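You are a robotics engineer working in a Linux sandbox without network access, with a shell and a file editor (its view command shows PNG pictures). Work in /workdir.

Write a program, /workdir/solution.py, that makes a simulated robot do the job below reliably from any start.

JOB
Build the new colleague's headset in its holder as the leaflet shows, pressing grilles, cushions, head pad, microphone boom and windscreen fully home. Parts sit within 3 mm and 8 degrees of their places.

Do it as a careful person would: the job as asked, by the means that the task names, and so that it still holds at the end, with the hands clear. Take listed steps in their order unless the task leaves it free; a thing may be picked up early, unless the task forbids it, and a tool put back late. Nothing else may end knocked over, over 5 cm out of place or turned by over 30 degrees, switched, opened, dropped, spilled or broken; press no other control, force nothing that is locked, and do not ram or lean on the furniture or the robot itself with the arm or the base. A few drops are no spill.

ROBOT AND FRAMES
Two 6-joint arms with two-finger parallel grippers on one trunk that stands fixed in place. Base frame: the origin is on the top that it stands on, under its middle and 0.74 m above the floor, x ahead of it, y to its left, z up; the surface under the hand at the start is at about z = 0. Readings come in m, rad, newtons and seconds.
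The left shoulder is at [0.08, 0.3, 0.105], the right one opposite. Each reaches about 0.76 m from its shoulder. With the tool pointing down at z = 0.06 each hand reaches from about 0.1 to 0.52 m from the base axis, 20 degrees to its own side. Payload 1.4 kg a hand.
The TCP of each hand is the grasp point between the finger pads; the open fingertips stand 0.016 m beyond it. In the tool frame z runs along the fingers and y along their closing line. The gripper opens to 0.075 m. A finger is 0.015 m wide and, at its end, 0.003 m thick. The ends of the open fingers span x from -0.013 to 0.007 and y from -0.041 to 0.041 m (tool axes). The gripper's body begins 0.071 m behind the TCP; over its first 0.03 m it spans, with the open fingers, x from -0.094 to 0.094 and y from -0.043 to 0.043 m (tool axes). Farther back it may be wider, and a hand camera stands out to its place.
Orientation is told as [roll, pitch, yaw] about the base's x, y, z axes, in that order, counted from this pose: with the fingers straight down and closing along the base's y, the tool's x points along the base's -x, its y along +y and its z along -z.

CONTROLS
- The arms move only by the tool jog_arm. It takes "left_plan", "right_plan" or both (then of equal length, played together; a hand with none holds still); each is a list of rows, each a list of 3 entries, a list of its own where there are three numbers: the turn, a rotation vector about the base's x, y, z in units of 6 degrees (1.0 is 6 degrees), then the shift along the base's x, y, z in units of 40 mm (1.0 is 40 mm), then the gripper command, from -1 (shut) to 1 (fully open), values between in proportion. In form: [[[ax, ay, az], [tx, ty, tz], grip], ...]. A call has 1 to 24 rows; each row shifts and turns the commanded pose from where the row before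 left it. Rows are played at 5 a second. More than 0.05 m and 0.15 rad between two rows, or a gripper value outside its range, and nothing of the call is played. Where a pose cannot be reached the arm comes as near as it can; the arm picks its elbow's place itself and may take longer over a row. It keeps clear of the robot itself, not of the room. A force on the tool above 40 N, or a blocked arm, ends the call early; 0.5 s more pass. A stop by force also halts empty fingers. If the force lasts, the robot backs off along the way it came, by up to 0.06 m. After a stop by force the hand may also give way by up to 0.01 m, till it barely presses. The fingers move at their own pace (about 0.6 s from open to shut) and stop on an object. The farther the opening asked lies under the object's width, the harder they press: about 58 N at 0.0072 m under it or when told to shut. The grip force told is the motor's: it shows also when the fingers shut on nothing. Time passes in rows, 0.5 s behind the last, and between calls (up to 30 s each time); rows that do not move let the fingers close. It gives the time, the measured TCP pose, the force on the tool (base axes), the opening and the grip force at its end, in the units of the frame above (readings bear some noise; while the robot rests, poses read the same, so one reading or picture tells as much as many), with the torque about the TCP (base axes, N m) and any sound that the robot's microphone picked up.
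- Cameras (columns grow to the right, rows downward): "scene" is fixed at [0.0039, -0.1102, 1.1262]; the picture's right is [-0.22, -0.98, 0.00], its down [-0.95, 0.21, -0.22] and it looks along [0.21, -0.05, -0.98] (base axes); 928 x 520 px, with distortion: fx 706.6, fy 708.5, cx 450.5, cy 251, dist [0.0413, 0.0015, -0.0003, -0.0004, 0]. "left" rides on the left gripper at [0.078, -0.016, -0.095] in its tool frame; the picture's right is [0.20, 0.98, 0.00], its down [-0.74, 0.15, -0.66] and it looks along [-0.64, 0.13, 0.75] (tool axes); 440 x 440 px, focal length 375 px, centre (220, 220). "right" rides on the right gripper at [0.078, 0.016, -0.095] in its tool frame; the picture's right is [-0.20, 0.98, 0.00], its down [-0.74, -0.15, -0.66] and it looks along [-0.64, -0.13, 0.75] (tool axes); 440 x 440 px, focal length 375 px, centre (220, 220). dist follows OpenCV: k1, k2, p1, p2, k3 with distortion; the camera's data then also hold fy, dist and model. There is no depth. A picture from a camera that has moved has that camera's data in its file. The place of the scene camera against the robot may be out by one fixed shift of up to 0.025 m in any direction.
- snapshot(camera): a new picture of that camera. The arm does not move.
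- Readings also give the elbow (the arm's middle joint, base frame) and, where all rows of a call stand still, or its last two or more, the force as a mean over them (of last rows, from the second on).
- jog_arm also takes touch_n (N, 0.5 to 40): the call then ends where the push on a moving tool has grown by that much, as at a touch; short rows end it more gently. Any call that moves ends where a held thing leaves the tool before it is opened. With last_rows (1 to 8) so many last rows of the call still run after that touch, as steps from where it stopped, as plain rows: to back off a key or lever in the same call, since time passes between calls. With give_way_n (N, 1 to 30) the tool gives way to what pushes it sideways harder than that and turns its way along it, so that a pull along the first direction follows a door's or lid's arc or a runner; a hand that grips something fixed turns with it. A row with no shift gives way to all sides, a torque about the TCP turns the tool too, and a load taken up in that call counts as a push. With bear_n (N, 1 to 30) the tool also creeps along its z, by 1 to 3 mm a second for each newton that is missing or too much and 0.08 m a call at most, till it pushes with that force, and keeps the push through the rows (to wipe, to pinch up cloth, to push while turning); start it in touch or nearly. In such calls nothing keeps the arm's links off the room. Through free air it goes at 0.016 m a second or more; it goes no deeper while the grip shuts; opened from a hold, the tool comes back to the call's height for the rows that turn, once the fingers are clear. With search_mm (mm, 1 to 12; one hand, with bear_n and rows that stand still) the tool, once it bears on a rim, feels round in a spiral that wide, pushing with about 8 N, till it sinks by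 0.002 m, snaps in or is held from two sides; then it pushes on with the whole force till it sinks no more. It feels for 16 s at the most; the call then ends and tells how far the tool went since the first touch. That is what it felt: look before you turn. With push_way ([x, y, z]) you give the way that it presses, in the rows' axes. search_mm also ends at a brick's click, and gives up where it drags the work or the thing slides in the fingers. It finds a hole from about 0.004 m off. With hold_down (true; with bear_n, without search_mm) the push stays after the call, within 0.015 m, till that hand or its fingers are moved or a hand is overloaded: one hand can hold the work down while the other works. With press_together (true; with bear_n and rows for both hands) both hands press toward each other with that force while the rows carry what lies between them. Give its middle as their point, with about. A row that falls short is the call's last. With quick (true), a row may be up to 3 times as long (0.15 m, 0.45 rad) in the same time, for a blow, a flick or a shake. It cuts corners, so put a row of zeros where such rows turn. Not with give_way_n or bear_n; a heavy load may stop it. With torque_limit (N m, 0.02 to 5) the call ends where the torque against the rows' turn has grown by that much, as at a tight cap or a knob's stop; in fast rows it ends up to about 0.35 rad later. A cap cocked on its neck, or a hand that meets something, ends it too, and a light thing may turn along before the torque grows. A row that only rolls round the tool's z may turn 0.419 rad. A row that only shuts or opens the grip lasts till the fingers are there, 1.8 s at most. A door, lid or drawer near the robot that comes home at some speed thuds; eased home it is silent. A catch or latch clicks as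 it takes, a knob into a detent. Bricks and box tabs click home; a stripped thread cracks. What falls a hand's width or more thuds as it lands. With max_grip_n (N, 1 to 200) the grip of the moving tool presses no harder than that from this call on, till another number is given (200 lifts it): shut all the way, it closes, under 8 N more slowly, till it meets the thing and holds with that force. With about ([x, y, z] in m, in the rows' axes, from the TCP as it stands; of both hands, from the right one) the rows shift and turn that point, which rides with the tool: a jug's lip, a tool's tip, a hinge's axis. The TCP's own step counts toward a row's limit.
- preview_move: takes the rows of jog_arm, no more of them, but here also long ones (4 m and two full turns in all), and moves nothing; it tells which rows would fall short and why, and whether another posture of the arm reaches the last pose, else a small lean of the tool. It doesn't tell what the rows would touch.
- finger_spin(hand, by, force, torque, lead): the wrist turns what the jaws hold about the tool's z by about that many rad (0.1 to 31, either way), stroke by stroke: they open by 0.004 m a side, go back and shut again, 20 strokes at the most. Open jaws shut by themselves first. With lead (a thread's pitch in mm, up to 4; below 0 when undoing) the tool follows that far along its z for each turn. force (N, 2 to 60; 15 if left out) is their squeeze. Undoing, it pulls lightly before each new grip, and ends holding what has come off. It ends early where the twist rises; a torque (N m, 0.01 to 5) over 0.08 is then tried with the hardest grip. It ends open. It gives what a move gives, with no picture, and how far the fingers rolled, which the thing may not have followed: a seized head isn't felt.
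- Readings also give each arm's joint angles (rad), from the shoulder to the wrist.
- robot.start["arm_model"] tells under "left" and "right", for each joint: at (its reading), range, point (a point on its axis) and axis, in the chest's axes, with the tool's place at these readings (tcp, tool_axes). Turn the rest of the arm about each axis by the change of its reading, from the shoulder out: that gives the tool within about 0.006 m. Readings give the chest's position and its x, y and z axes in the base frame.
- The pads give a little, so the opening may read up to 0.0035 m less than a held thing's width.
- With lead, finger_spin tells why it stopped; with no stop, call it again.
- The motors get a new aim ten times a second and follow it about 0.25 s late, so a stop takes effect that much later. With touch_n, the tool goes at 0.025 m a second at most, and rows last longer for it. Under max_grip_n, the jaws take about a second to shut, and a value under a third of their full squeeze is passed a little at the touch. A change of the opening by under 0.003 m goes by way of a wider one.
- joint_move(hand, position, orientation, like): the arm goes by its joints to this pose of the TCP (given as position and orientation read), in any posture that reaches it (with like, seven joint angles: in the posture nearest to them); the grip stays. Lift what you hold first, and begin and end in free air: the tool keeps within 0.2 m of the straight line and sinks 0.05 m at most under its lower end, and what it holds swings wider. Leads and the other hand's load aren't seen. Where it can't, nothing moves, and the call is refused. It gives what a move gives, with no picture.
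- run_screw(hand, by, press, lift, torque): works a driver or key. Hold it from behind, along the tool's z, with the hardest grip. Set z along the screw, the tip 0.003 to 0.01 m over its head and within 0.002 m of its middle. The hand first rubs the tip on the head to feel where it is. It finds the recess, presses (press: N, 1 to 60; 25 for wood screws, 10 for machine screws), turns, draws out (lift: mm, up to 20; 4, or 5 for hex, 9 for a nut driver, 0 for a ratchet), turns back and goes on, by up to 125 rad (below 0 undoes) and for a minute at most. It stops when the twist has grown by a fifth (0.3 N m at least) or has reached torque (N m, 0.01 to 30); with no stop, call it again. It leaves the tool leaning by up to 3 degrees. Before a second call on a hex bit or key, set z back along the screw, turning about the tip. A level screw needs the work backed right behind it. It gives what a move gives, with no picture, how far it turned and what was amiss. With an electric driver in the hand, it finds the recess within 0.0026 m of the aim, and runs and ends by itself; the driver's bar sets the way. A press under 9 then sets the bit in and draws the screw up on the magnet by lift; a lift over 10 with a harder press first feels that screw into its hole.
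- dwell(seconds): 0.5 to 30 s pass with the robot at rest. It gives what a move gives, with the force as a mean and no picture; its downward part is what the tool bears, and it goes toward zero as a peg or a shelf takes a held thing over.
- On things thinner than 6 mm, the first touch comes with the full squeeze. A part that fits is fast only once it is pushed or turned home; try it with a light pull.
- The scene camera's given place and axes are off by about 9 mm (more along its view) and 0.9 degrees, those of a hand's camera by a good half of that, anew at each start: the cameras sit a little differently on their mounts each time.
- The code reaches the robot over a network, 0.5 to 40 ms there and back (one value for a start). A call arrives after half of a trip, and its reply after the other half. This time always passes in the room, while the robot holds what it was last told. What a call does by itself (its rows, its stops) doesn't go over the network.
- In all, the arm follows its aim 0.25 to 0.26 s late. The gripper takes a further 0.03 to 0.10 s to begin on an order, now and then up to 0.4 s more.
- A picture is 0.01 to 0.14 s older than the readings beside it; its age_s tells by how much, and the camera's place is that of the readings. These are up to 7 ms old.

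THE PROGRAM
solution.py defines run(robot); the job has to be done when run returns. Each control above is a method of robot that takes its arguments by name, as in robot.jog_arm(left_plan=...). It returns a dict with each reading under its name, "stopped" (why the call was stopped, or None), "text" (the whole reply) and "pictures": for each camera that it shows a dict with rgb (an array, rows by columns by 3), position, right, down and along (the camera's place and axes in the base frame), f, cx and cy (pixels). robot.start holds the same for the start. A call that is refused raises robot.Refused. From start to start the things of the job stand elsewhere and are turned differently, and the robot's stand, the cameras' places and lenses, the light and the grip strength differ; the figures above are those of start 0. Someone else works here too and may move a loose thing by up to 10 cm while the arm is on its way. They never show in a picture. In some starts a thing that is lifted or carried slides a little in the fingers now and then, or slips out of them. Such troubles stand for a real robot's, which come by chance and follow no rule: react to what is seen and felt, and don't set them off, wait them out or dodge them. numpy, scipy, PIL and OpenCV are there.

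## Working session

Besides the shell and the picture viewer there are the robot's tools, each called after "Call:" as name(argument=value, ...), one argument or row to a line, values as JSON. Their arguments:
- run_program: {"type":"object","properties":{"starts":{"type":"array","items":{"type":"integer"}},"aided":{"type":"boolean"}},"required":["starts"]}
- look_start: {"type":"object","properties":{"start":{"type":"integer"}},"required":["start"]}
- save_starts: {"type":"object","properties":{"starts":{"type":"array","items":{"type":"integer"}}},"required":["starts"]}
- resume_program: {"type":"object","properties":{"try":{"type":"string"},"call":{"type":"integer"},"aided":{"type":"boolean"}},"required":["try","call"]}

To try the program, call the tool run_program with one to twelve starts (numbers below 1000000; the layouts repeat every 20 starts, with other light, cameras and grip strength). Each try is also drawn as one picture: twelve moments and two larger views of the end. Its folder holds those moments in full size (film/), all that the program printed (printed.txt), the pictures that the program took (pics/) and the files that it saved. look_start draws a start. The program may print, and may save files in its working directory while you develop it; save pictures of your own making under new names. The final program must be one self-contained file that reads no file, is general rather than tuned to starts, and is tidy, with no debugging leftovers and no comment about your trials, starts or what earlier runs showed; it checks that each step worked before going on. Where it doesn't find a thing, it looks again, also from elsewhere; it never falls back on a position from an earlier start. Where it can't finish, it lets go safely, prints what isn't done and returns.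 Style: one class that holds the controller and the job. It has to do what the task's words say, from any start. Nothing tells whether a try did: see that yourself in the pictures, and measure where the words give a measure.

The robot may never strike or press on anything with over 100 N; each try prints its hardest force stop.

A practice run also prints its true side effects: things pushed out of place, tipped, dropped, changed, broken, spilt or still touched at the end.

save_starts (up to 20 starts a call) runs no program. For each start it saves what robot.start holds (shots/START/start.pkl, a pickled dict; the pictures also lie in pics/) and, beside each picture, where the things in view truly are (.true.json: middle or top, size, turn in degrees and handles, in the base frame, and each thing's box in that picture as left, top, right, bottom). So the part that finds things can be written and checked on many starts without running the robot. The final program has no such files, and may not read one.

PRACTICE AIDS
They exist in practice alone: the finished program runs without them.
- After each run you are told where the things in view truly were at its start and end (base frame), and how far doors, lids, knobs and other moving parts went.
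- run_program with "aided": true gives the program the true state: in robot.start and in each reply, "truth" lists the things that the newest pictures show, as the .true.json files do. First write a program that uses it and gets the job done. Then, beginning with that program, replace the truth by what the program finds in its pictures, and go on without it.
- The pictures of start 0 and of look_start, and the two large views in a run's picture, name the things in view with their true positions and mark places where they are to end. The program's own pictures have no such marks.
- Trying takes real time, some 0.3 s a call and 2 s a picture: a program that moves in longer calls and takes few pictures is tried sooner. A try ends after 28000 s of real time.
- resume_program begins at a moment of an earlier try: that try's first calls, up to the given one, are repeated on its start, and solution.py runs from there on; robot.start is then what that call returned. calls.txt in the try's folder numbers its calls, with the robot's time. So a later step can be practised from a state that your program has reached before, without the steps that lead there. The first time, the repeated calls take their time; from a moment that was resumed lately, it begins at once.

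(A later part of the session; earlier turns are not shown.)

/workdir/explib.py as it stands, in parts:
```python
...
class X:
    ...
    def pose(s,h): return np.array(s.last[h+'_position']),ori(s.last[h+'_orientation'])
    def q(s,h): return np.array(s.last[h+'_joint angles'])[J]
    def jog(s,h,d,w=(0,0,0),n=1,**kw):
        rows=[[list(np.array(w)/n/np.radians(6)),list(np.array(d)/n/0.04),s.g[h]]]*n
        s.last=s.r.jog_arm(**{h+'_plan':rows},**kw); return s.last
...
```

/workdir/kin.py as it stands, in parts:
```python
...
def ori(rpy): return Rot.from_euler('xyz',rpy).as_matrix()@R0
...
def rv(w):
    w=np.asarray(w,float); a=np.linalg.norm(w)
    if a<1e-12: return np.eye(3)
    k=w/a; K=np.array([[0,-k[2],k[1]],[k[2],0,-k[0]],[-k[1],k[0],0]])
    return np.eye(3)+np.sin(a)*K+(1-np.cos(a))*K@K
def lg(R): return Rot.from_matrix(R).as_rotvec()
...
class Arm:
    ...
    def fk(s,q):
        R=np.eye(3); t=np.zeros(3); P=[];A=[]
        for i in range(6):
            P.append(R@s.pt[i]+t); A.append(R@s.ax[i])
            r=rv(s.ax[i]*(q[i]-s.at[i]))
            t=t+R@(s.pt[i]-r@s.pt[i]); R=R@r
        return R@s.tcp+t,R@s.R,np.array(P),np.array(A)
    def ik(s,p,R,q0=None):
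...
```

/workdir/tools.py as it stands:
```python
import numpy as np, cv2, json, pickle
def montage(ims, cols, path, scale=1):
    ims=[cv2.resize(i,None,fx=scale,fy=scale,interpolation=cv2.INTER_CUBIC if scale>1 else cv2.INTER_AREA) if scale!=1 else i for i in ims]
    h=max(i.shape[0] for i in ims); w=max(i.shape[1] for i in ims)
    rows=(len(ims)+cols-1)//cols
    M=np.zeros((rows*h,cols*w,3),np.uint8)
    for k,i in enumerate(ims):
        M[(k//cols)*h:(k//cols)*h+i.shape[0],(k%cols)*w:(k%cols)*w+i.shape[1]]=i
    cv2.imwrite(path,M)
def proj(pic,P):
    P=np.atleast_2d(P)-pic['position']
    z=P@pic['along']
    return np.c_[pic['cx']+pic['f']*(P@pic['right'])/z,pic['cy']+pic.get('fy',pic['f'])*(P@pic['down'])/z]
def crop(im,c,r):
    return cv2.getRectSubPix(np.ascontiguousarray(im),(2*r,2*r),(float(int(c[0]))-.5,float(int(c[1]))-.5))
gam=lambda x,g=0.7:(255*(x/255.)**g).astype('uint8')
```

View /workdir/v/a.png

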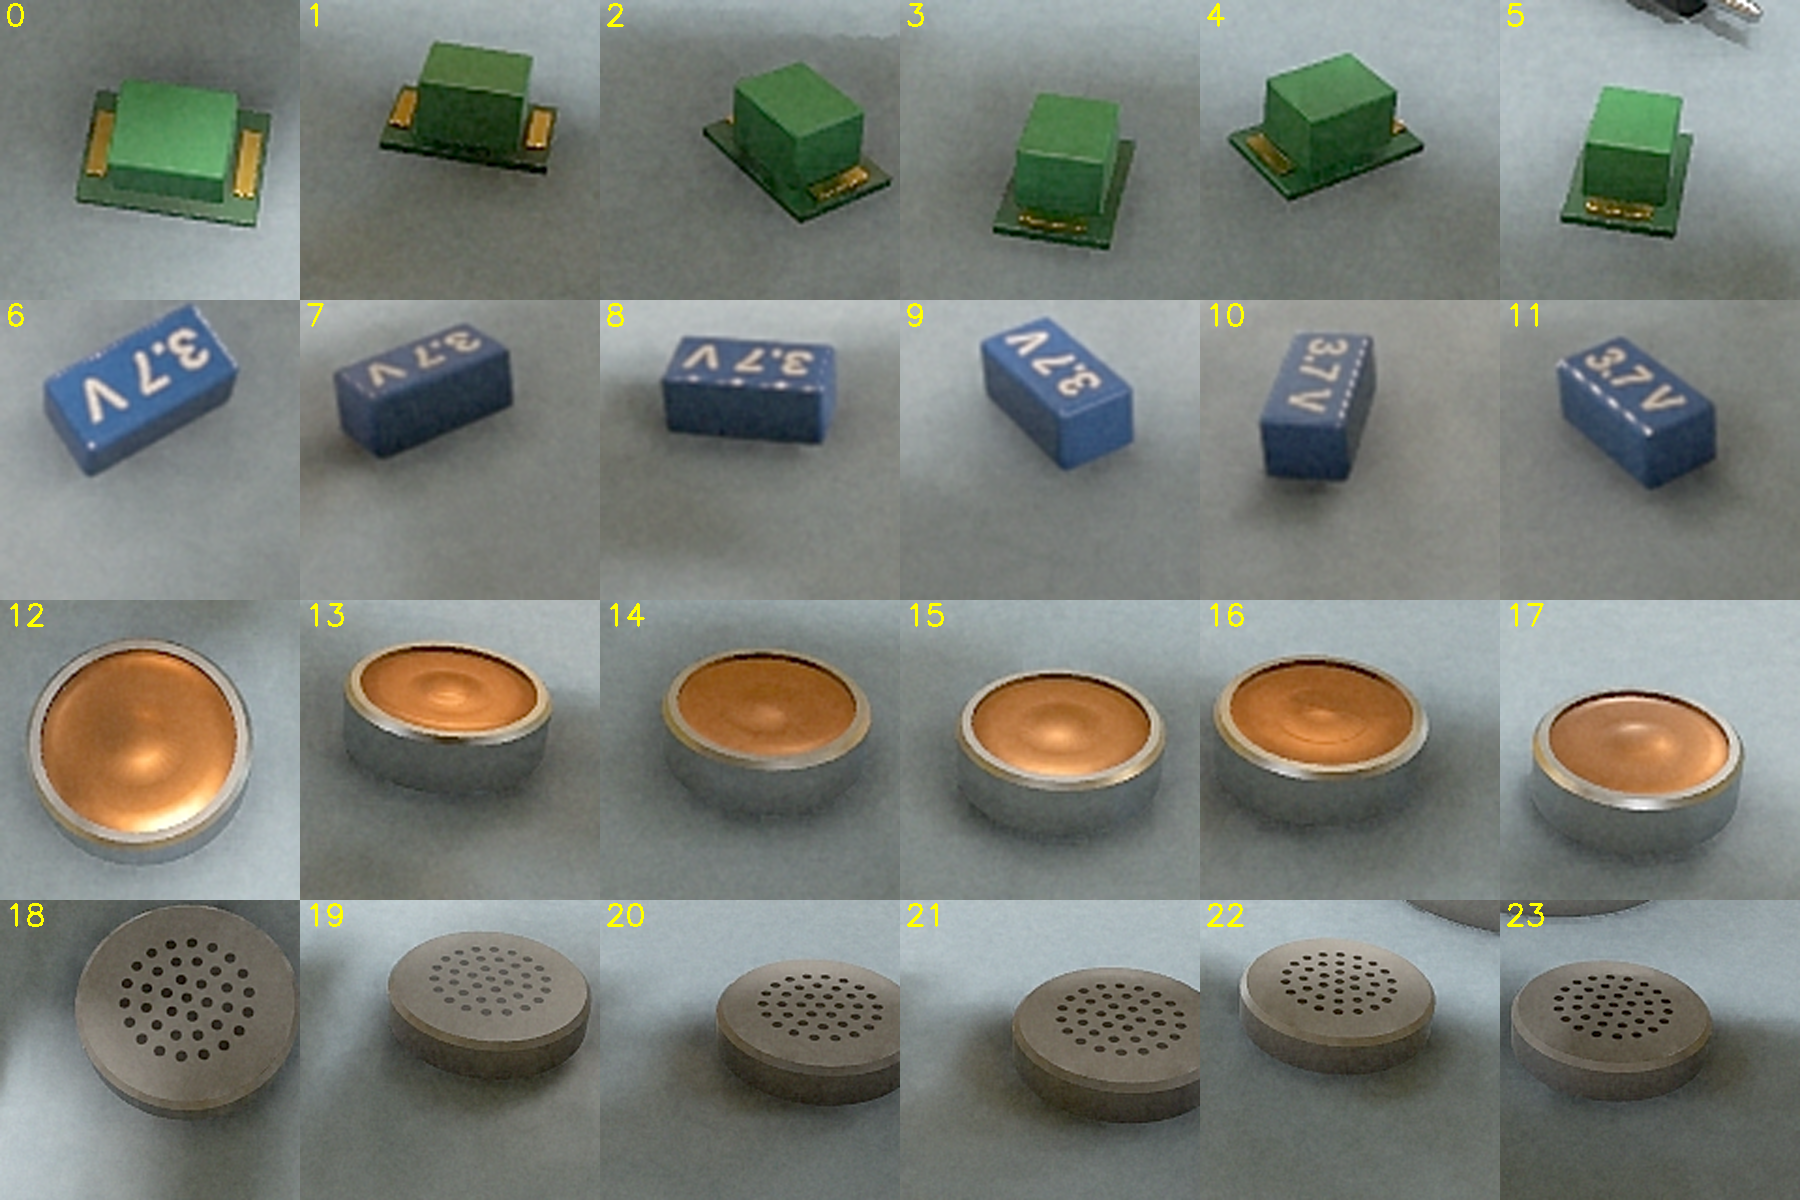

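View /workdir/v/b.png

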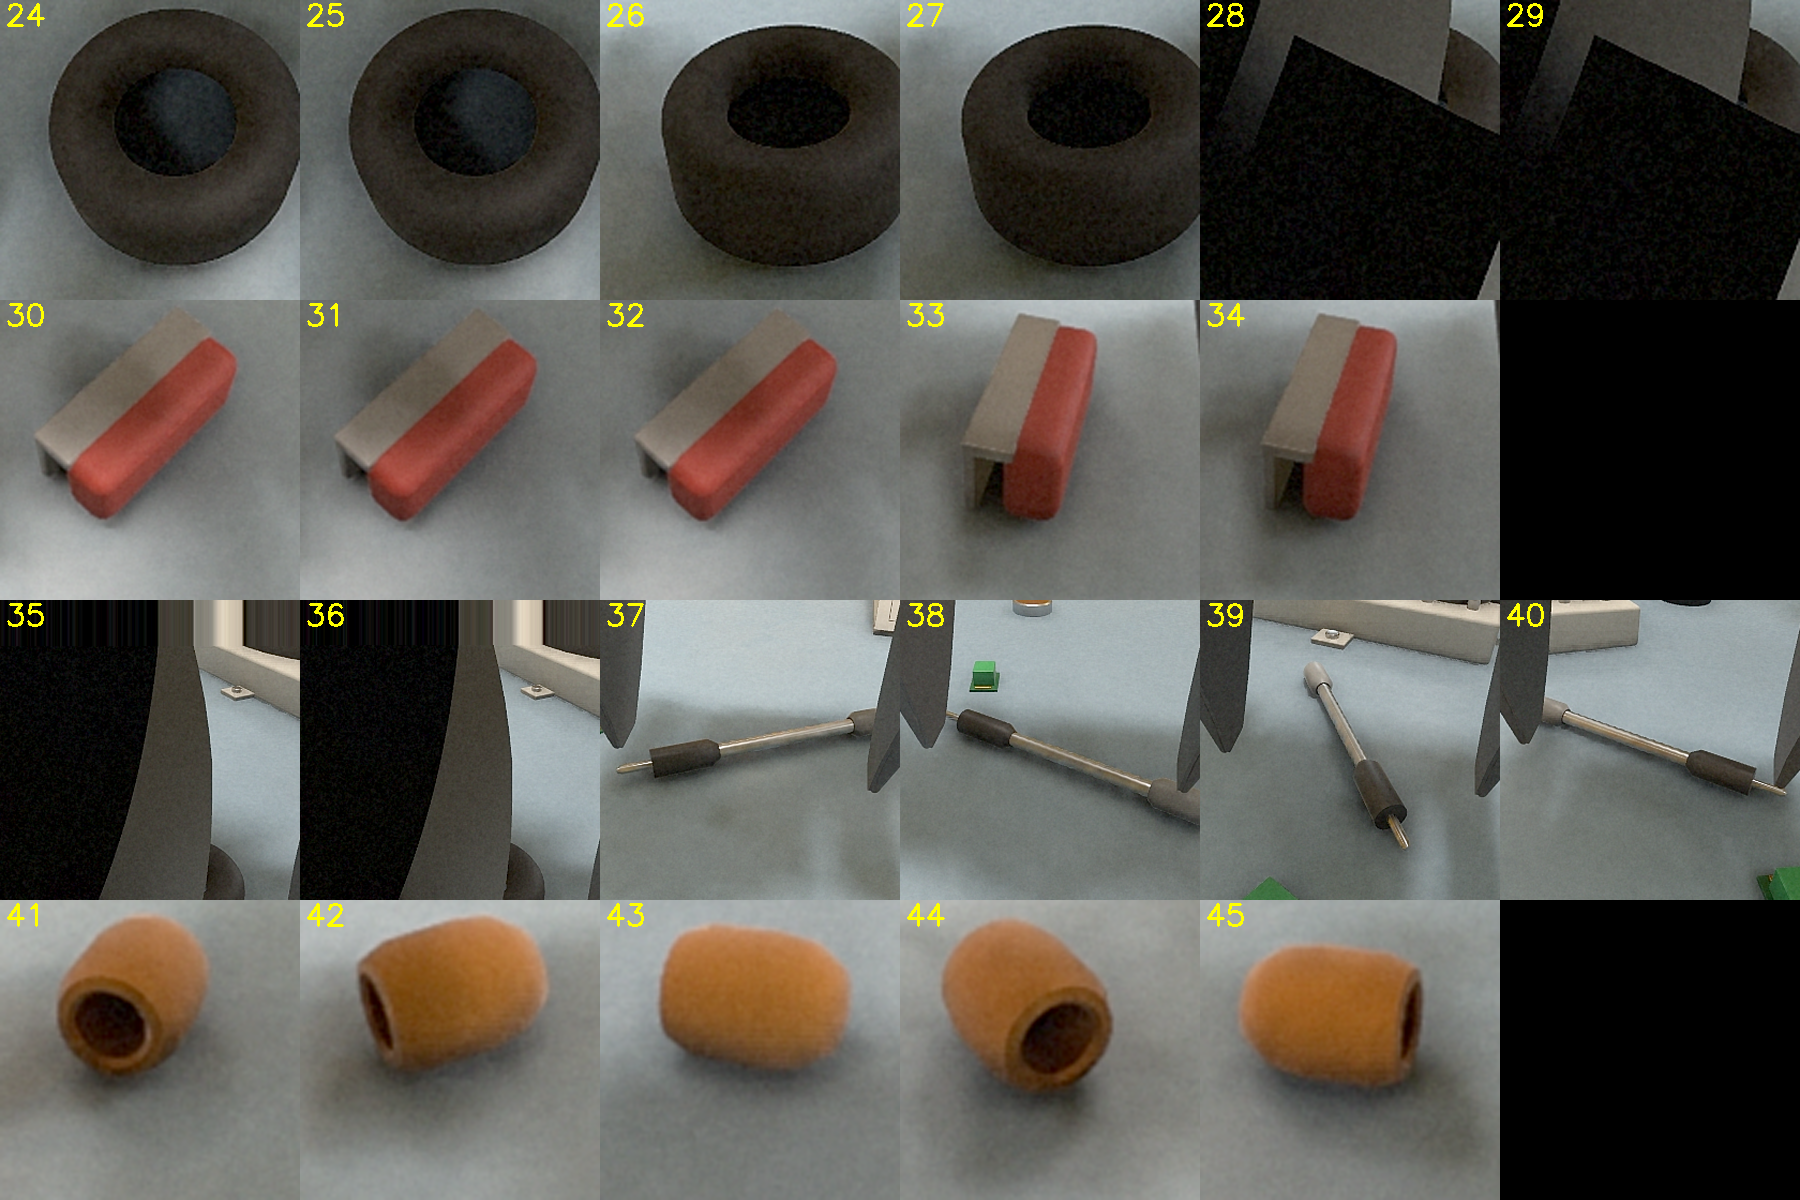

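```bash
cd /workdir; cat > solution.py <<'E'
import sys; sys.path.insert(0,'/workdir')
from explib import *
def run(robot):
    t0=time.time()
    x=X(robot); h='left'; A=x.arm[h]; out=[]
    for P in ([0.25,0.3,0.10],[0.45,0.3,0.08]):
        x.last=robot.joint_move(hand=h,position=P,orientation=[0,0,0])
        qc,_,_=A.ik(np.array(P),ori([0,0,0]))
        print('jm',np.round((x.q(h)-qc)*1000,1),x.last['t'])
        q0=qc.copy()
        for st in [3]*10+[-3]*14+[3]*8+[30,-30,15,-15,0,0]:
            qn=qc+st*0.001*np.array([1,1,-1,1,1,1])
            p0,Ra,_,_=A.fk(qc); p1,Rb,_,_=A.fk(qn); qc=qn
            r=x.jog(h,p1-p0,lg(Rb@Ra.T))
            qm,_,_=A.ik(*x.pose(h),x.q(h))
            print(np.round((qc-q0)[0]*1000),np.round((x.q(h)-qc)*1000).astype(int),np.round((qm-x.q(h))*1000).astype(int),r[h+'_ft_force'])
    print(time.time()-t0)
E
```

```text
(no output)
```

Call:
run_program(
  starts=[1,4],
)

```text
start 1: the program ran to its end; ended at 59 s after 78 calls; force stops 0; side effects: none; picture: runs/006_start1/film.png
truly, at the start (base frame, m): radio board middle [0.369, 0.24, 0.006], turned -172.0 degrees; headset battery middle [0.117, -0.436, 0.006], turned -67.0 degrees; speaker middle [0.105, -0.049, 0.006], turned -25.0 degrees; speaker middle [0.382, -0.357, 0.006], turned -172.0 degrees; speaker grille middle [0.326, 0.024, 0.005], turned 168.0 degrees; ear cushion middle [0.534, 0.11, 0.013], turned 172.0 degrees; speaker grille middle [0.181, -0.111, 0.005], turned -117.0 degrees; ear cushion middle [0.555, -0.494, 0.013], turned -7.0 degrees; head pad middle [0.214, -0.294, 0.012], turned 150.0 degrees; microphone boom middle [0.269, 0.148, 0.006], turned -2.0 degrees; foam windscreen middle [0.239, -0.469, 0.011],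 turned -7.0 degrees; headset frame middle [0.334, -0.15, 0.041], turned -90.0 degrees; leaflet middle [0.573, -0.183, 0.133], turned -88.0 degrees
truly, at the end (base frame, m): radio board middle [0.369, 0.24, 0.006], turned -172.0 degrees; headset battery middle [0.117, -0.436, 0.006], turned -67.0 degrees; speaker middle [0.105, -0.049, 0.006], turned -25.0 degrees; speaker middle [0.382, -0.357, 0.006], turned -172.0 degrees; speaker grille middle [0.326, 0.024, 0.005], turned 168.0 degrees; ear cushion middle [0.534, 0.11, 0.013], turned 172.0 degrees; speaker grille middle [0.181, -0.111, 0.005], turned -117.0 degrees; ear cushion middle [0.555, -0.494, 0.013], turned -7.0 degrees; head pad middle [0.214, -0.294, 0.012], turned 150.0 degrees; microphone boom middle [0.269, 0.148, 0.006], turned -2.0 degrees; foam windscreen middle [0.239, -0.469, 0.011], turned -7.0 degrees; headset frame middle [0.334, -0.15, 0.041], turned -90.0 degrees; leaflet middle [0.573, -0.183, 0.133], turned -88.0 degrees
1 -1] [0.0, -1.4, 0.4]
jm [ 3.  -5.9 -1.   6.2  7.2  5.1] 30.8
3.0 [ 0 -9  0  3  4  2] [ 0 -1  2 -3  0  0] [-1.9, -0.7, -1.1]
6.0 [ -3 -10   2   0   1  -1] [0 0 0 0 0 0] [1.1, 0.7, -0.3]
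9.0 [ -2 -13   6  -5   0   0] [ 1  0  0  1 -1 -1] [-0.7, 1.1, -0.2]
12.0 [-3 -9  2  3 -2 -3] [ 0  1  0  0  0 -2] [-2.4, -0.1, 0.0]
15.0 [ -5 -12   5  -2  -5  -6] [ 1 -1  3  0  0  0] [-1.2, 0.7, -0.8]
18.0 [ -4 -15  10  -5  -8  -8] [ 0  1 -2  2  0  0] [-1.3, -0.1, -0.3]
21.0 [ -2 -11   8   1  -4  -7] [ 1  1 -2  1  0 -1] [-3.0, 0.6, -1.0]
24.0 [ -3 -16  11  -2  -8  -8] [ 1  2 -3  1  0  1] [-0.1, 0.7, 0.1]
27.0 [ -4 -17  14  -5  -6  -4] [ 0 -1  1 -1 -1  0] [-0.1, 0.0, -0.6]
30.0 [ 0 -9  3  2 -4 -4] [-1 -1  2 -1 -1  1] [-1.3, 0.6, -0.7]
27.0 [-1 -6  2  2 -3 -1] [ 1 -1 -1  0  0 -1] [1.8, -0.2, 0.0]
24.0 [ 2 -3 -1  5  0  2] [-1 -1  1 -1  0 -1] [0.0, -0.1, -0.3]
21.0 [ 3  0 -6 10  3  5] [ 1 -1  2 -2  0 -1] [-1.5, 0.2, -0.2]
18.0 [ 5  1  1 -1  6  6] [ 0  0  1 -1  0  1] [1.1, 1.1, -0.3]
15.0 [2 4 0 2 4 8] [ 0  1  1 -2 -1 -1] [-0.5, -0.1, 0.1]
12.0 [ 4  7 -3  5  7  9] [ 0  1  1 -1 -1  0] [0.2, -0.9, -0.7]
9.0 [ 5 10 -6  8 10 10] [ 0  0  2 -1 -1  0] [-0.1, -0.1, -0.1]
6.0 [ 3 11 -5  5  6  3] [ 0  0  2  0  0 -1] [0.1, 0.2, -0.4]
3.0 [ 6 14 -7  5  9  6] [ 0 -2  2 -2  0 -1] [1.7, 0.4, 1.3]
0.0 [  2  17 -10   6   5   3] [-1 -1  2  0  0  0] [1.7, -0.8, 0.2]
-3.0 [  3  20 -13   9   8   5] [-1 -1  0  1  0 -1] [2.4, 0.1, -0.2]
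-6.0 [  6  21 -16  14  11   8] [0 1 0 0 0 0] [1.6, 0.3, 1.0]
-9.0 [ 2 14 -5  5  5  7] [ 1 -1  1 -1  0  1] [1.2, 0.4, 0.2]
-12.0 [ 3 17 -8  8  8  9] [ 0 -1  2 -2  0 -1] [1.1, -0.3, 0.2]
-9.0 [ 0 12 -3  3  5  6] [1 0 1 0 0 0] [1.6, -0.7, 0.3]
-6.0 [ 1  7  7 -2  4  4] [ 1  0  0 -2  0  0] [-0.6, 0.5, -0.8]
-3.0 [-2  6  8 -3 -1  0] [-1  0  0  1  1 -2] [-2.1, -1.3, -0.9]
-0.0 [-2  1 11 -6  2 -2] [1 0 0 0 0 1] [2.1, 0.5, -0.3]
3.0 [-5 -2 14 -9 -3 -5] [0 1 0 0 0 0] [-0.6, 0.1, 0.4]
6.0 [-3 -3  5 -2 -3 -4] [ 1 -2  2 -2  1  0] [-0.8, 0.5, -0.6]
9.0 [-4 -6  8 -6 -6 -7] [ 0 -2  2 -1  1 -2] [-0.7, -0.1, -1.2]
12.0 [ 0 -9  9 -4 -3 -7] [ 0  2 -1  0  0  0] [-1.6, 0.9, 0.3]
42.0 [ -2 -11   8  -4  -4  -5] [ 0 -1  1 -1  0  0] [-1.1, 0.7, 0.4]
12.0 [  5  16 -12   6   5   5] [ 0  0 -1  0 -1  0] [0.3, 0.9, 0.0]
27.0 [-3  2 -2  2 -1 -3] [ 1  0  1  0 -1  1] [-2.4, 0.8, -1.2]
12.0 [  4  14 -12   6   4   7] [ 1  1  0  1 -1  2] [3.0, -1.2, 0.5]
12.0 [  5  16 -12   6   4   7] [-1 -2  2 -1 -1  1] [0.9, 0.6, 0.4]
12.0 [  5  16 -12   6   4   7] [-1 -2  3 -1 -1  1] [1.6, -1.3, 0.6]
44.11565375328064

start 4: the program ran to its end; ended at 60 s after 78 calls; force stops 0; side effects: none; picture: runs/006_start4/film.png
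truly, at the start (base frame, m): radio board middle [0.117, 0.174, 0.006], turned -33.0 degrees; headset battery middle [0.133, -0.356, 0.006], turned 68.0 degrees; speaker middle [0.214, 0.065, 0.006], turned -63.0 degrees; speaker middle [0.248, -0.306, 0.006], turned 33.0 degrees; speaker grille middle [0.353, 0.169, 0.005], turned -104.0 degrees; ear cushion middle [0.1, -0.012, 0.013], turned 13.0 degrees; speaker grille middle [0.177, -0.182, 0.005], turned 36.0 degrees; ear cushion middle [0.284, -0.51, 0.013], turned 104.0 degrees; head pad middle [0.401, -0.375, 0.012], turned 122.0 degrees; microphone boom middle [0.296, 0.275, 0.006], turned -32.0 degrees; foam windscreen middle [0.253, -0.439, 0.011], turned 3.0 degrees; headset frame middle [0.334, -0.1, 0.041], turned -90.0 degrees; leaflet middle [0.589, -0.1, 0.133], turned -90.0 degrees
truly, at the end (base frame, m): radio board middle [0.117, 0.174, 0.006], turned -33.0 degrees; headset battery middle [0.133, -0.356, 0.006], turned 68.0 degrees; speaker middle [0.214, 0.065, 0.006], turned -63.0 degrees; speaker middle [0.248, -0.306, 0.006], turned 33.0 degrees; speaker grille middle [0.353, 0.169, 0.005], turned -104.0 degrees; ear cushion middle [0.1, -0.012, 0.013], turned 13.0 degrees; speaker grille middle [0.177, -0.182, 0.005], turned 36.0 degrees; ear cushion middle [0.284, -0.51, 0.013], turned 104.0 degrees; head pad middle [0.401, -0.375, 0.012], turned 122.0 degrees; microphone boom middle [0.296, 0.275, 0.006], turned -32.0 degrees; foam windscreen middle [0.253, -0.439, 0.011], turned 3.0 degrees; headset frame middle [0.334, -0.1, 0.041], turned -90.0 degrees; leaflet middle [0.589, -0.1, 0.133], turned -90.0 degrees
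2   2] [ 0 -1  0 -1  1  0] [0.2, 0.9, 0.6]
jm [  3.1 -14.2  13.9  -6.3   9.2   5. ] 30.9
3.0 [  0 -17  17  -9   6   2] [ 1  1  0 -1 -1  1] [-1.9, 0.2, -0.1]
6.0 [  1 -12   9  -3   3   1] [ 1  2 -2  1  0 -1] [-2.2, 0.1, -1.6]
9.0 [ -4 -15  11  -6   0  -4] [1 1 1 0 0 1] [-0.8, -0.5, -0.4]
12.0 [-3 -9  5 -1  0 -5] [ 0  1 -1  0  0  0] [-3.2, 0.7, -0.3]
15.0 [ -6 -10   6  -5  -3  -8] [ 0  2 -2  2  0  0] [-1.1, -0.1, 0.6]
18.0 [ -4 -13  11  -8  -6  -8] [ 0  0 -1  0  0  2] [0.3, 0.7, 0.0]
21.0 [ -2 -13  11  -3  -4  -7] [-1  1  0  0  0  0] [-2.2, 0.5, -0.2]
24.0 [ -5 -16  14  -6  -7 -10] [-1  1  0  0  0  0] [-1.9, 0.1, -0.3]
27.0 [-3 -6  3  2 -6 -4] [ 0  0  0 -1  1  1] [1.3, -0.2, -0.5]
30.0 [-6 -9  6 -1 -8 -6] [ 0 -1  2 -2  0  0] [-0.4, 0.1, -0.3]
27.0 [-3 -6  3  2 -5 -3] [ 0 -1  2 -2  0  0] [0.0, -0.7, 0.1]
24.0 [-1 -3  0  3 -3 -1] [-1 -2  3 -2 -1  1] [1.0, 0.0, 0.6]
21.0 [ 0  0 -2  3  0  2] [ 0  0 -2  0 -1  0] [0.5, -0.4, 0.2]
18.0 [ 3  3 -5  6  3  5] [ 0  3 -5  3 -1  0] [0.0, -0.1, 0.9]
15.0 [ 4  4 -2  0  4  8] [ 0  0 -1 -1  0  0] [0.9, -0.3, 0.0]
12.0 [ 7  9 -5  3  7 11] [ 0 -2  1 -2  0  0] [0.5, -0.5, 0.0]
9.0 [ 7 10 -1  2 10 12] [-1 -2  1 -1 -1 -1] [1.5, -0.2, 0.3]
6.0 [ 4 11 -1  0  8 11] [ 0  2 -3  2  0  0] [0.8, 0.1, 2.1]
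3.0 [ 6 14 -4  3  6  6] [ 0  2 -3  2  0  0] [1.1, -0.4, -0.2]
-0.0 [ 3 14 -2  3  5  7] [ 1 -1  1 -1  0  0] [1.5, -0.4, 0.3]
-3.0 [ 5 17 -5  7  8  8] [ 0  1 -1  1  0  0] [-0.3, -0.3, -1.2]
-6.0 [ 6  9  3 -2  8  6] [-1  2 -1  1  0 -1] [-1.4, -0.4, -0.1]
-9.0 [ 6 12  1  1  5  7] [-2  2 -4  2  0  1] [-0.3, 0.0, -0.7]
-12.0 [ 5 15 -3  4  8 10] [1 0 0 0 0 0] [1.1, 0.1, -0.3]
-9.0 [ 2 12  0  1  5  7] [1 0 0 1 0 0] [0.8, 0.0, -0.5]
-6.0 [ 1  7  4 -4  2  4] [-1  1  0  1  0  0] [1.8, -0.6, -0.5]
-3.0 [ 1  4  6 -5  1  1] [ 0  0  2 -1  0  0] [1.4, -0.3, -0.1]
-0.0 [-2  3  5  3 -2 -2] [0 1 0 0 0 0] [-1.1, 0.3, -0.4]
3.0 [-5  0  8  0 -5 -5] [ 0  1 -1  0  0  0] [-0.8, 0.0, 0.0]
6.0 [-6 -3  8  0 -6 -8] [ 0  3 -4  2  0  0] [-1.4, 0.2, 0.0]
9.0 [-6 -6 11 -5 -9 -7] [ 0  0  0  0  0 -1] [-0.1, -0.1, 0.2]
12.0 [-3 -7 12 -4 -3 -7] [ 0  0 -1  1  0 -1] [-0.4, 0.9, 0.1]
42.0 [ -2 -13   9   1  -4  -9] [ 0  0 -1  0  1  0] [-1.9, -0.5, -0.5]
12.0 [ 5 10  0  6  4  2] [ 0 -1  0 -1 -1  0] [2.2, -0.3, 0.8]
27.0 [-3 -3 10 -2 -3 -8] [ 0 -1  2 -1 -1  0] [-3.0, 1.1, -0.9]
12.0 [ 5 10 -5  8  2  4] [ 0 -1  2 -2 -1 -1] [0.5, -0.3, -0.4]
12.0 [ 5 10 -5  8  2  4] [ 0 -1  3 -2  1 -1] [1.1, -0.1, -1.1]
12.0 [ 5 10 -5  8  2  4] [ 0 -1  3 -2  1 -1] [0.4, 0.1, 0.0]
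43.00207042694092
```

```bash
cd /workdir; ls runs; paste <(cut -d']' -f1 runs/*6_start1/printed.txt) <(cut -d']' -f1 runs/*_start4/printed.txt) | tr -s ' ' | column -t -s$'\t'; sed -n '3p;20p' runs/*_start4/printed.txt
```

```text
002_start1
003_start0
004_start0
005_start0
006_start1
006_start4
6.0 [ -1   3  -3  -1 -10   1] [ 0  0 -1  0  1  0] [0.6, -0.3, 0.4]
3.0 [ 2  4 -6  6  6  9] [ 0  0  1 -1  0  0] [1.3, -0.8, 0.6]bash: column: command not found
```

```bash
cd /workdir
cat > ba0.py <<'E'
from tools import *; from kin import *
from scipy.optimize import least_squares
np.set_printoptions(precision=4,suppress=True,linewidth=200)
D=pickle.load(open('runs/004_start0/log.pkl','rb')); L=D['log']; A=Arm(D['start'],'right')
obs=[]
for k,l in enumerate(L):
    im=cv2.GaussianBlur(l['pic']['rgb'].astype(np.float32),(0,0),1.0)+8
    r,g,b=np.log(im).transpose(2,0,1)
    for j,(m,P) in enumerate(((b-r,[0.272,-0.148,0.033]),(g-np.maximum(r,b),[0.272,-0.052,0.033]))):
        u=proj(l['pic'],P)[0]
        n,lab,st,c=cv2.connectedComponentsWithStats((m>(0.3 if j==0 else 0.14)).astype('uint8'))
        cand=[i for i in range(1,n) if 15<st[i,4]<400 and np.linalg.norm(c[i]-u)<40]
        if cand:
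            i=max(cand,key=lambda i:st[i,4]); obs.append((k,j,c[i])); 
print(len(obs))
cam=np.array([0.078,0.016,-0.095])
def campose(l,x):
    s=l['state']; q=np.array(s['right_joint angles'])[J]
    p0,Ra,_,_=A.fk(q); p1,Rb,_,_=A.fk(q+x[:6])
    pic=l['pic']; C=np.c_[pic['right'],pic['down'],pic['along']]
    c=Ra.T@(pic['position']-p0); Cr=Ra.T@C
    return p1+Rb@(c+x[6:9]), Rb@Cr@rv(x[9:12])
def res(x):
    o=[]
    for k,j,u in obs:
        p,C=campose(L[k],x); P=np.array([x[12],-0.1+(j-.5)*x[13],x[14]]); v=C.T@(P-p)
        o+=list(219.5+375.4*v[:2]/v[2]-u)
    return np.r_[o,x[:6]/0.03,x[6:9]/0.004,x[9:12]/0.006,(x[14]-0.033)/0.001]
x=np.r_[np.zeros(12),0.272,0.096,0.033]
r=least_squares(res,x,loss='soft_l1',f_scale=2); print(r.x); 
for o,e in zip(obs,r.fun[:2*len(obs)].reshape(-1,2)): print(o[0],o[1],e.round(1),end='; ')
pickle.dump([campose(l,r.x) for l in L],open('poses0.pkl','wb'))
for k in (0,5,10,15):
    l=L[k]; s=l['state']; R=ori(s['right_orientation']); pic=l['pic']
    print(R.T@(pic['position']-s['right_position']), (R.T@np.c_[pic['right'],pic['down'],pic['along']]).T.ravel())
E
python3 ba0.py
```

```text
28
[ 0.0044  0.0089  0.0033  0.0079  0.0027  0.0268  0.0056 -0.0008  0.0019  0.0059  0.005   0.0067  0.2784  0.0996  0.0336]
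0 0 [-0.1  1.1]; 1 0 [-0.4 -0.3]; 1 1 [0.  0.1]; 2 0 [ 1.4 -0.2]; 3 0 [-0.6  0.1]; 3 1 [-0.2  1.1]; 4 0 [ 0.  -0.2]; 4 1 [-0.3 -0.1]; 5 0 [0. 0.]; 5 1 [ 0.5 -0.3]; 6 0 [-0.2 -0.3]; 6 1 [-0.9  1.3]; 7 0 [0.2 0.1]; 7 1 [0.4 0.4]; 8 0 [-0.4 -0.4]; 8 1 [-1.7  0.2]; 9 0 [-0.  -0.7]; 9 1 [0.4 0.4]; 10 0 [1.5 0.1]; 10 1 [ 0.6 -0. ]; 11 1 [-0.8  0.1]; 12 0 [-0.2 -0.9]; 12 1 [ 0.6 -0.8]; 13 1 [-0.6 -0.2]; 14 0 [-0.1 -0.6]; 14 1 [ 0. -0.]; 15 0 [0.4 0. ]; 15 1 [0.8 0. ]; [ 0.0764  0.0185 -0.0951] [-0.2016  0.9795  0.0019 -0.7397 -0.151  -0.6558 -0.6421 -0.1336  0.7549]
[ 0.0763  0.0139 -0.0949] [-0.202   0.9794 -0.0015 -0.7389 -0.1533 -0.6561 -0.6428 -0.1314  0.7547]
[ 0.0749  0.0164 -0.0957] [-0.2014  0.9796  0.0011 -0.7397 -0.1514 -0.6556 -0.6419 -0.1329  0.7551]
[ 0.0753  0.0159 -0.0946] [-0.2021  0.9794  0.0003 -0.7396 -0.1524 -0.6557 -0.6421 -0.1326  0.7551]
```

```bash
cd /workdir; cat > t.py <<'E'
from tools import *; from kin import *
np.set_printoptions(precision=4,suppress=True,linewidth=200)
for s in range(0,20,3):
    st=pickle.load(open(f'shots/{s}/start.pkl','rb'))
    for h in ('left','right'):
        R=ori(st[h+'_orientation']); pic=st['pictures'][h]; A=Arm(st,h)
        print(s,h,R.T@(pic['position']-st[h+'_position']), A.R.T@(pic['position']-A.tcp), A.tcp-st[h+'_position'],lg(A.R@R.T), (A.at-np.array(st[h+'_joint angles'])[J]), A.R.T@pic['along'])
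D=pickle.load(open('runs/004_start0/log.pkl','rb')); L=D['log']; A=Arm(D['start'],'right')
for l in L[::2]:
    s=l['state']; p,R,_,_=A.fk(np.array(s['right_joint angles'])[J]); pic=l['pic']
    print(p-s['right_position'],lg(R@ori(s['right_orientation']).T),R.T@(pic['position']-p),R.T@pic['along'],pic['age_s'])
E
python3 t.py
```

```text
0 left [ 0.0776 -0.0166 -0.0966] [ 0.0776 -0.0167 -0.0962] [-0.0001  0.      0.0003] [-0.0006  0.0011 -0.0007] [-0.0006 -0.0003  0.0001  0.0007 -0.001   0.0007] [-0.6421  0.1337  0.7549]
0 right [ 0.0752  0.0163 -0.0948] [ 0.0751  0.0163 -0.0946] [-0.0001  0.      0.0002] [ 0.     -0.0001  0.0002] [-0.0008  0.0006  0.0003 -0.0005 -0.0004 -0.001 ] [-0.642  -0.1326  0.7551]
3 left [ 0.0772 -0.0157 -0.0962] [ 0.0773 -0.0156 -0.0963] [ 0.0001 -0.0001 -0.0001] [ 0.0002 -0.0001 -0.0003] [ 0.0005 -0.0008  0.0002  0.0001 -0.      0.0002] [-0.6423  0.1327  0.7549]
3 right [ 0.0771  0.0186 -0.0946] [ 0.0773  0.0186 -0.0947] [ 0.0002  0.     -0.0001] [ 0.0009  0.0001 -0.0002] [-0.0004  0.0001  0.0002 -0.0007  0.0001 -0.0003] [-0.6425 -0.1334  0.7545]
6 left [ 0.0776 -0.0164 -0.096 ] [ 0.0774 -0.0164 -0.096 ] [-0.0001  0.      0.0001] [ 0.0005 -0.0005 -0.0004] [ 0.0004  0.      0.0003 -0.0012  0.0002 -0.    ] [-0.6425  0.1346  0.7543]
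6 right [ 0.0757  0.0165 -0.095 ] [ 0.0759  0.0165 -0.0949] [0.0002 0.     0.0001] [ 0.0003 -0.0005  0.0001] [ 0.0005  0.0008 -0.0005  0.0005  0.0005  0.0002] [-0.6426 -0.132   0.7548]
9 left [ 0.0781 -0.0163 -0.096 ] [ 0.0783 -0.0166 -0.0959] [ 0.0002  0.0002 -0.    ] [-0.0006  0.0007 -0.0005] [-0.     -0.001   0.0007  0.0001 -0.0003  0.0003] [-0.6441  0.134   0.7531]
9 right [ 0.0773  0.0142 -0.0947] [ 0.0773  0.0141 -0.0947] [0.0001 0.0001 0.    ] [ 0.0005 -0.001  -0.0006] [ 0.0001  0.0005  0.0008  0.0004 -0.0006  0.0008] [-0.6443 -0.1327  0.7532]
12 left [ 0.0774 -0.0162 -0.096 ] [ 0.0772 -0.0165 -0.0962] [-0.0002  0.0002 -0.0002] [-0.0009  0.0003 -0.0002] [ 0.0007  0.0001 -0.0003 -0.0001 -0.0011  0.0004] [-0.6437  0.1316  0.7539]
12 right [ 0.0756  0.0176 -0.0946] [ 0.0757  0.0173 -0.0949] [ 0.0001  0.0003 -0.0003] [-0.0006  0.0002  0.0003] [ 0.0007  0.0005 -0.0008  0.0011  0.0004  0.0003] [-0.6433 -0.1354  0.7535]
15 left [ 0.0781 -0.0155 -0.0958] [ 0.078  -0.0157 -0.0958] [-0.0001  0.0001  0.    ] [-0.0004  0.0005 -0.0007] [ 0.0007 -0.0011 -0.0006 -0.0002  0.0003 -0.0001] [-0.645   0.1334  0.7524]
15 right [ 0.0799  0.0174 -0.0949] [ 0.0796  0.0172 -0.095 ] [-0.0003  0.0001 -0.    ] [-0.0009 -0.0005 -0.0006] [ 0.0003  0.0002  0.0003 -0.0005  0.0006 -0.0011] [-0.6446 -0.1334  0.7528]
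18 left [ 0.078  -0.0153 -0.0958] [ 0.078  -0.0156 -0.0959] [ 0.0001  0.0003 -0.0001] [ 0.0001 -0.0005 -0.0003] [ 0.0008 -0.0003  0.0009 -0.0007 -0.0002  0.0006] [-0.642   0.1316  0.7553]
18 right [ 0.079   0.0174 -0.0949] [ 0.079   0.0173 -0.0951] [ 0.      0.     -0.0002] [-0.0008 -0.      0.0003] [ 0.0003  0.0003 -0.0001  0.0001 -0.0007 -0.0009] [-0.6417 -0.1347  0.7551]
[ 0.0001 -0.     -0.    ] [-0.0001 -0.0005  0.0006] [ 0.0765  0.0186 -0.0951] [-0.6418 -0.1342  0.7551] 0.044
[-0.0003  0.0003  0.0001] [ 0.0011 -0.0003  0.0021] [ 0.0748  0.0162 -0.0955] [-0.6424 -0.1334  0.7547] 0.045
[ 0.0003  0.     -0.0001] [ 0.0005 -0.0011 -0.0002] [ 0.0764  0.014  -0.0953] [-0.6422 -0.1311  0.7551] 0.022
[ 0.0002 -0.0002  0.0001] [-0.0013 -0.0004 -0.0009] [ 0.0784  0.0136 -0.0943] [-0.6446 -0.1314  0.7532] 0.033
[0.0003 0.0005 0.0004] [ 0.0009 -0.0011  0.0006] [ 0.0762  0.0183 -0.0948] [-0.6432 -0.1356  0.7536] 0.048
[-0.0001  0.0005  0.0001] [0.0008 0.0004 0.0014] [ 0.0748  0.0161 -0.0956] [-0.642  -0.1342  0.7548] 0.025
[ 0.0001 -0.0002 -0.    ] [ 0.0003 -0.0007  0.    ] [ 0.0762  0.0139 -0.0947] [-0.6425 -0.1322  0.7546] 0.047
[-0.      0.      0.0001] [ 0.0004 -0.0015  0.002 ] [ 0.0789  0.0138 -0.0947] [-0.643  -0.1327  0.7543] 0.024
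[-0.0002 -0.      0.0003] [0.0003 0.0018 0.0005] [ 0.0753  0.0163 -0.0938] [-0.6425 -0.1334  0.7545] 0.025
[0.0001 0.0001 0.0001] [ 0.0006 -0.001   0.    ] [ 0.0751  0.0163 -0.0944] [-0.6423 -0.1323  0.7549] 0.047
[-0.0002 -0.0003  0.0001] [ 0.0009  0.0013 -0.001 ] [ 0.0765  0.0135 -0.0946] [-0.6426 -0.1327  0.7547] 0.034
```

```bash
cd /workdir; python3 - <<'E'
s=open('ba0.py').read()
s=s.replace("c=Ra.T@(pic['position']-p0); Cr=Ra.T@C","c=cam; Cr=Rot.from_matrix(np.array([[-0.2018,0.9794,0],[-0.7395,-0.1524,-0.6557],[-0.6422,-0.1323,0.755]]).T).as_matrix()")
s=s[:s.index('for k in (0,5')]
open('ba0.py','w').write(s)
E
python3 ba0.py; cat > t.py <<'E'
from tools import *; from kin import *
L=pickle.load(open('runs/004_start0/log.pkl','rb'))['log']; PO=pickle.load(open('poses0.pkl','rb'))
def rect(k,c,half,z,s):
    p,C=PO[k]; n=int(2*half*s)
    a=(np.arange(n)-n/2)/s
    Y,X=np.meshgrid(-a,-a)
    V=(np.stack([c[0]+X/1000,c[1]+Y/1000,X*0+z],-1)-p)@C
    im=cv2.remap(gam(L[k]['pic']['rgb'][...,::-1],0.6),(219.5+375.4*V[...,0]/V[...,2]).astype('f'),(219.5+375.4*V[...,1]/V[...,2]).astype('f'),cv2.INTER_CUBIC)
    for t in range(-half//10*10,half+1,10):
        u=int(n/2-t*s); im[u,::6]=(0,255,255) if t else (0,0,255); im[::6,u]=(0,255,255) if t else (0,0,255)
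    cv2.putText(im,f'{k} z{z}',(5,25),0,0.8,(0,0,255),2)
    return im
if __name__=='__main__':
  montage([rect(13,[0.279,-0.05],50,z,6) for z in (0.036,0.044,0.052)]+[rect(10,[0.279,-0.05],50,z,6) for z in (0.036,0.044,0.052)],3,'v/a.png')
E
python3 t.py
```

```text
28
[ 0.0052  0.0073  0.0084  0.0038  0.0025  0.0305  0.0052 -0.0004  0.0008  0.006   0.0029  0.0045  0.2755  0.0999  0.0336]
0 0 [0.  0.6]; 1 0 [0.2 0.2]; 1 1 [0.7 0.6]; 2 0 [1.  0.5]; 3 0 [-1.4 -0.4]; 3 1 [-0.7  0.3]; 4 0 [-0.  -0.9]; 4 1 [ 0.1 -0.4]; 5 0 [-0.2  0.1]; 5 1 [ 0.4 -0. ]; 6 0 [-0.3  0.4]; 6 1 [-0.7  1.7]; 7 0 [-0.7  0.5]; 7 1 [-0.2  1. ]; 8 0 [-0.4 -0.6]; 8 1 [-2.1 -0.2]; 9 0 [ 0.1 -0.4]; 9 1 [0.7 0.7]; 10 0 [1.5 0.4]; 10 1 [0.1 0.4]; 11 1 [-0.4  0.1]; 12 0 [ 0.3 -0.8]; 12 1 [ 1.  -0.8]; 13 1 [-0.9 -0.3]; 14 0 [ 0.4 -1. ]; 14 1 [ 0.4 -0.2]; 15 0 [ 0.2 -0.7]; 15 1 [ 0.7 -0.8]; Traceback (most recent call last):
  File "/workdir/t.py", line 14, in <module>
    montage([rect(13,[0.279,-0.05],50,z,6) for z in (0.036,0.044,0.052)]+[rect(10,[0.279,-0.05],50,z,6) for z in (0.036,0.044,0.052)],3,'v/a.png')
             ~~~~^^^^^^^^^^^^^^^^^^^^^^^^^
  File "/workdir/t.py", line 10, in rect
    u=int(n/2-t*s); im[u,::6]=(0,255,255) if t else (0,0,255); im[::6,u]=(0,255,255) if t else (0,0,255)
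                    ~~^^^^^^^
IndexError: index 600 is out of bounds for axis 0 with size 600
```

View /workdir/v/a.png

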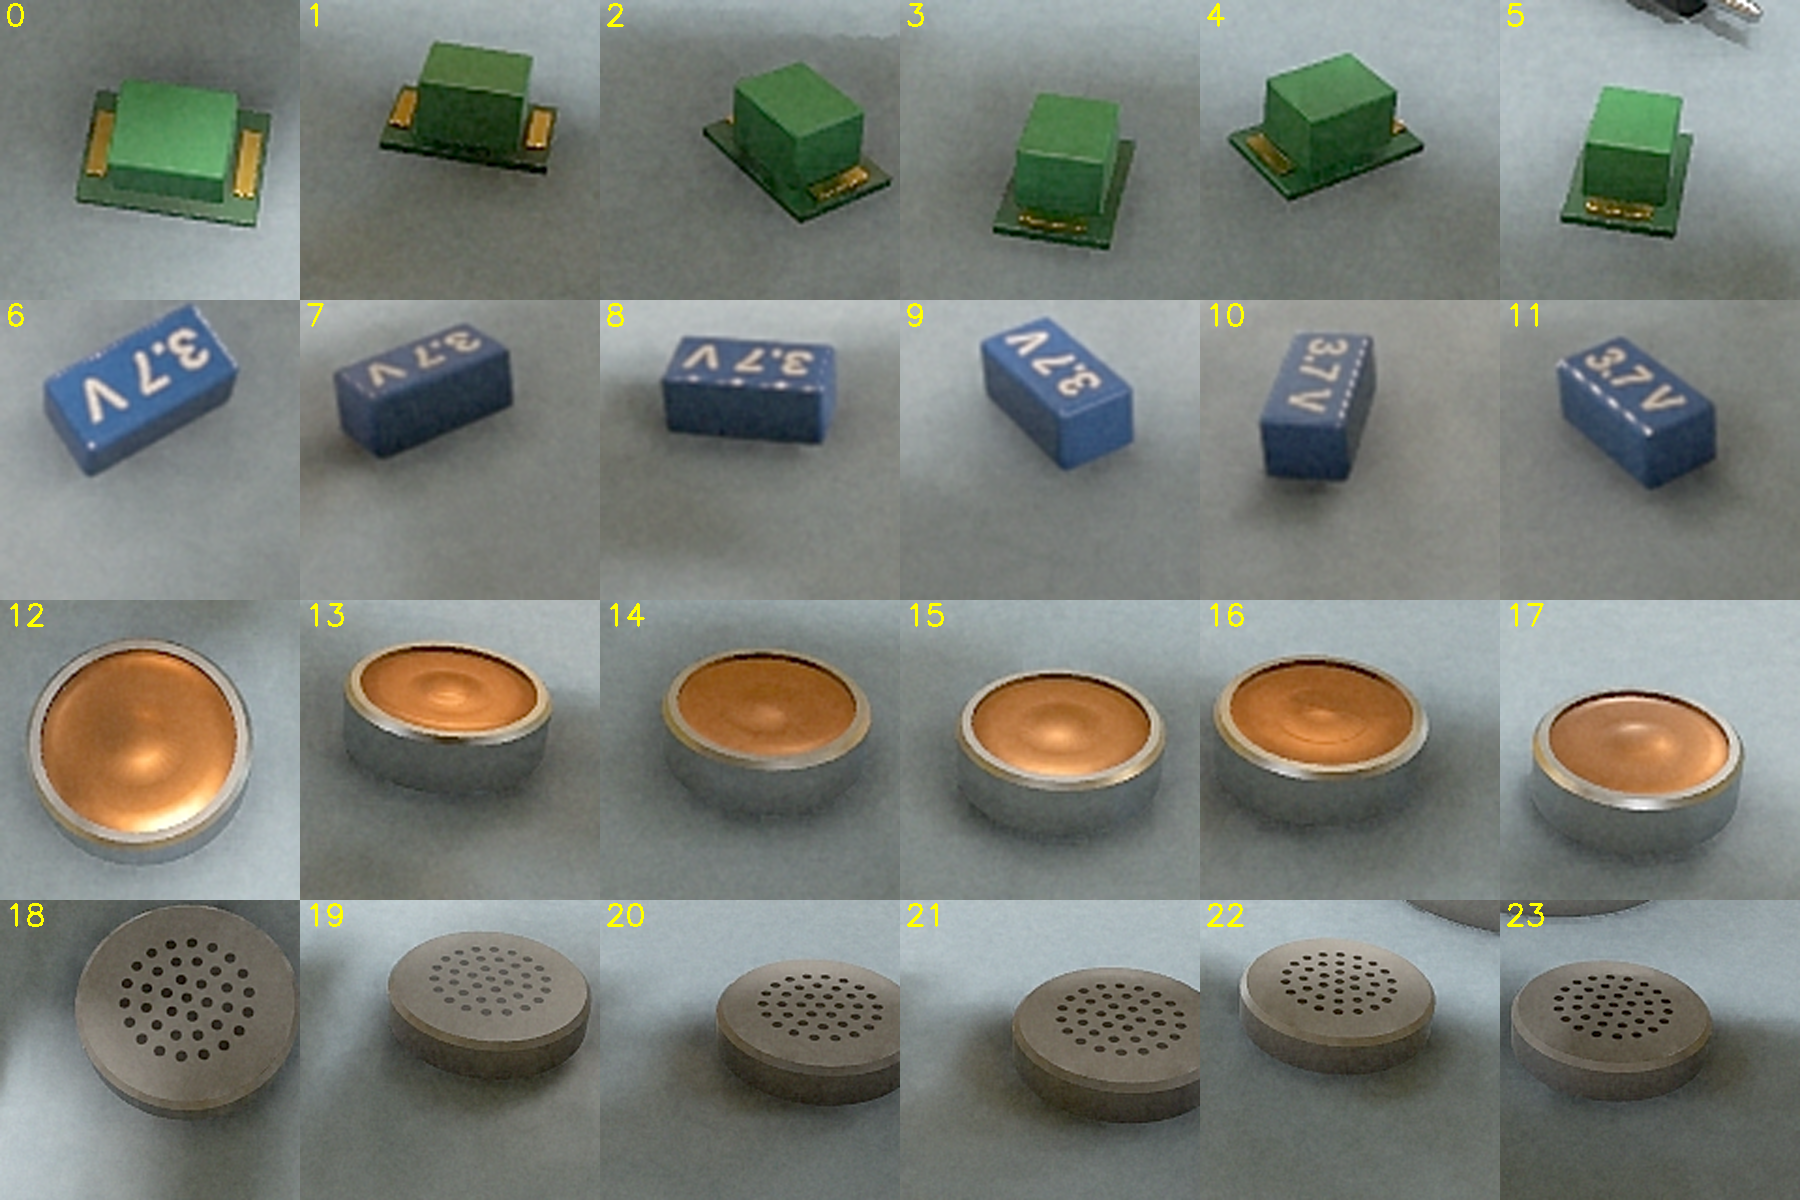

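```bash
cd /workdir; rm -f v/a.png v/b.png; sed -i 's/range(-half\/\/10\*10,half+1,10)/range(-((half-1)\/\/10)*10,half,10)/; s/0.279,-0.05/0.2755,-0.05/g' t.py; python3 t.py
```

```text
(no output)
```

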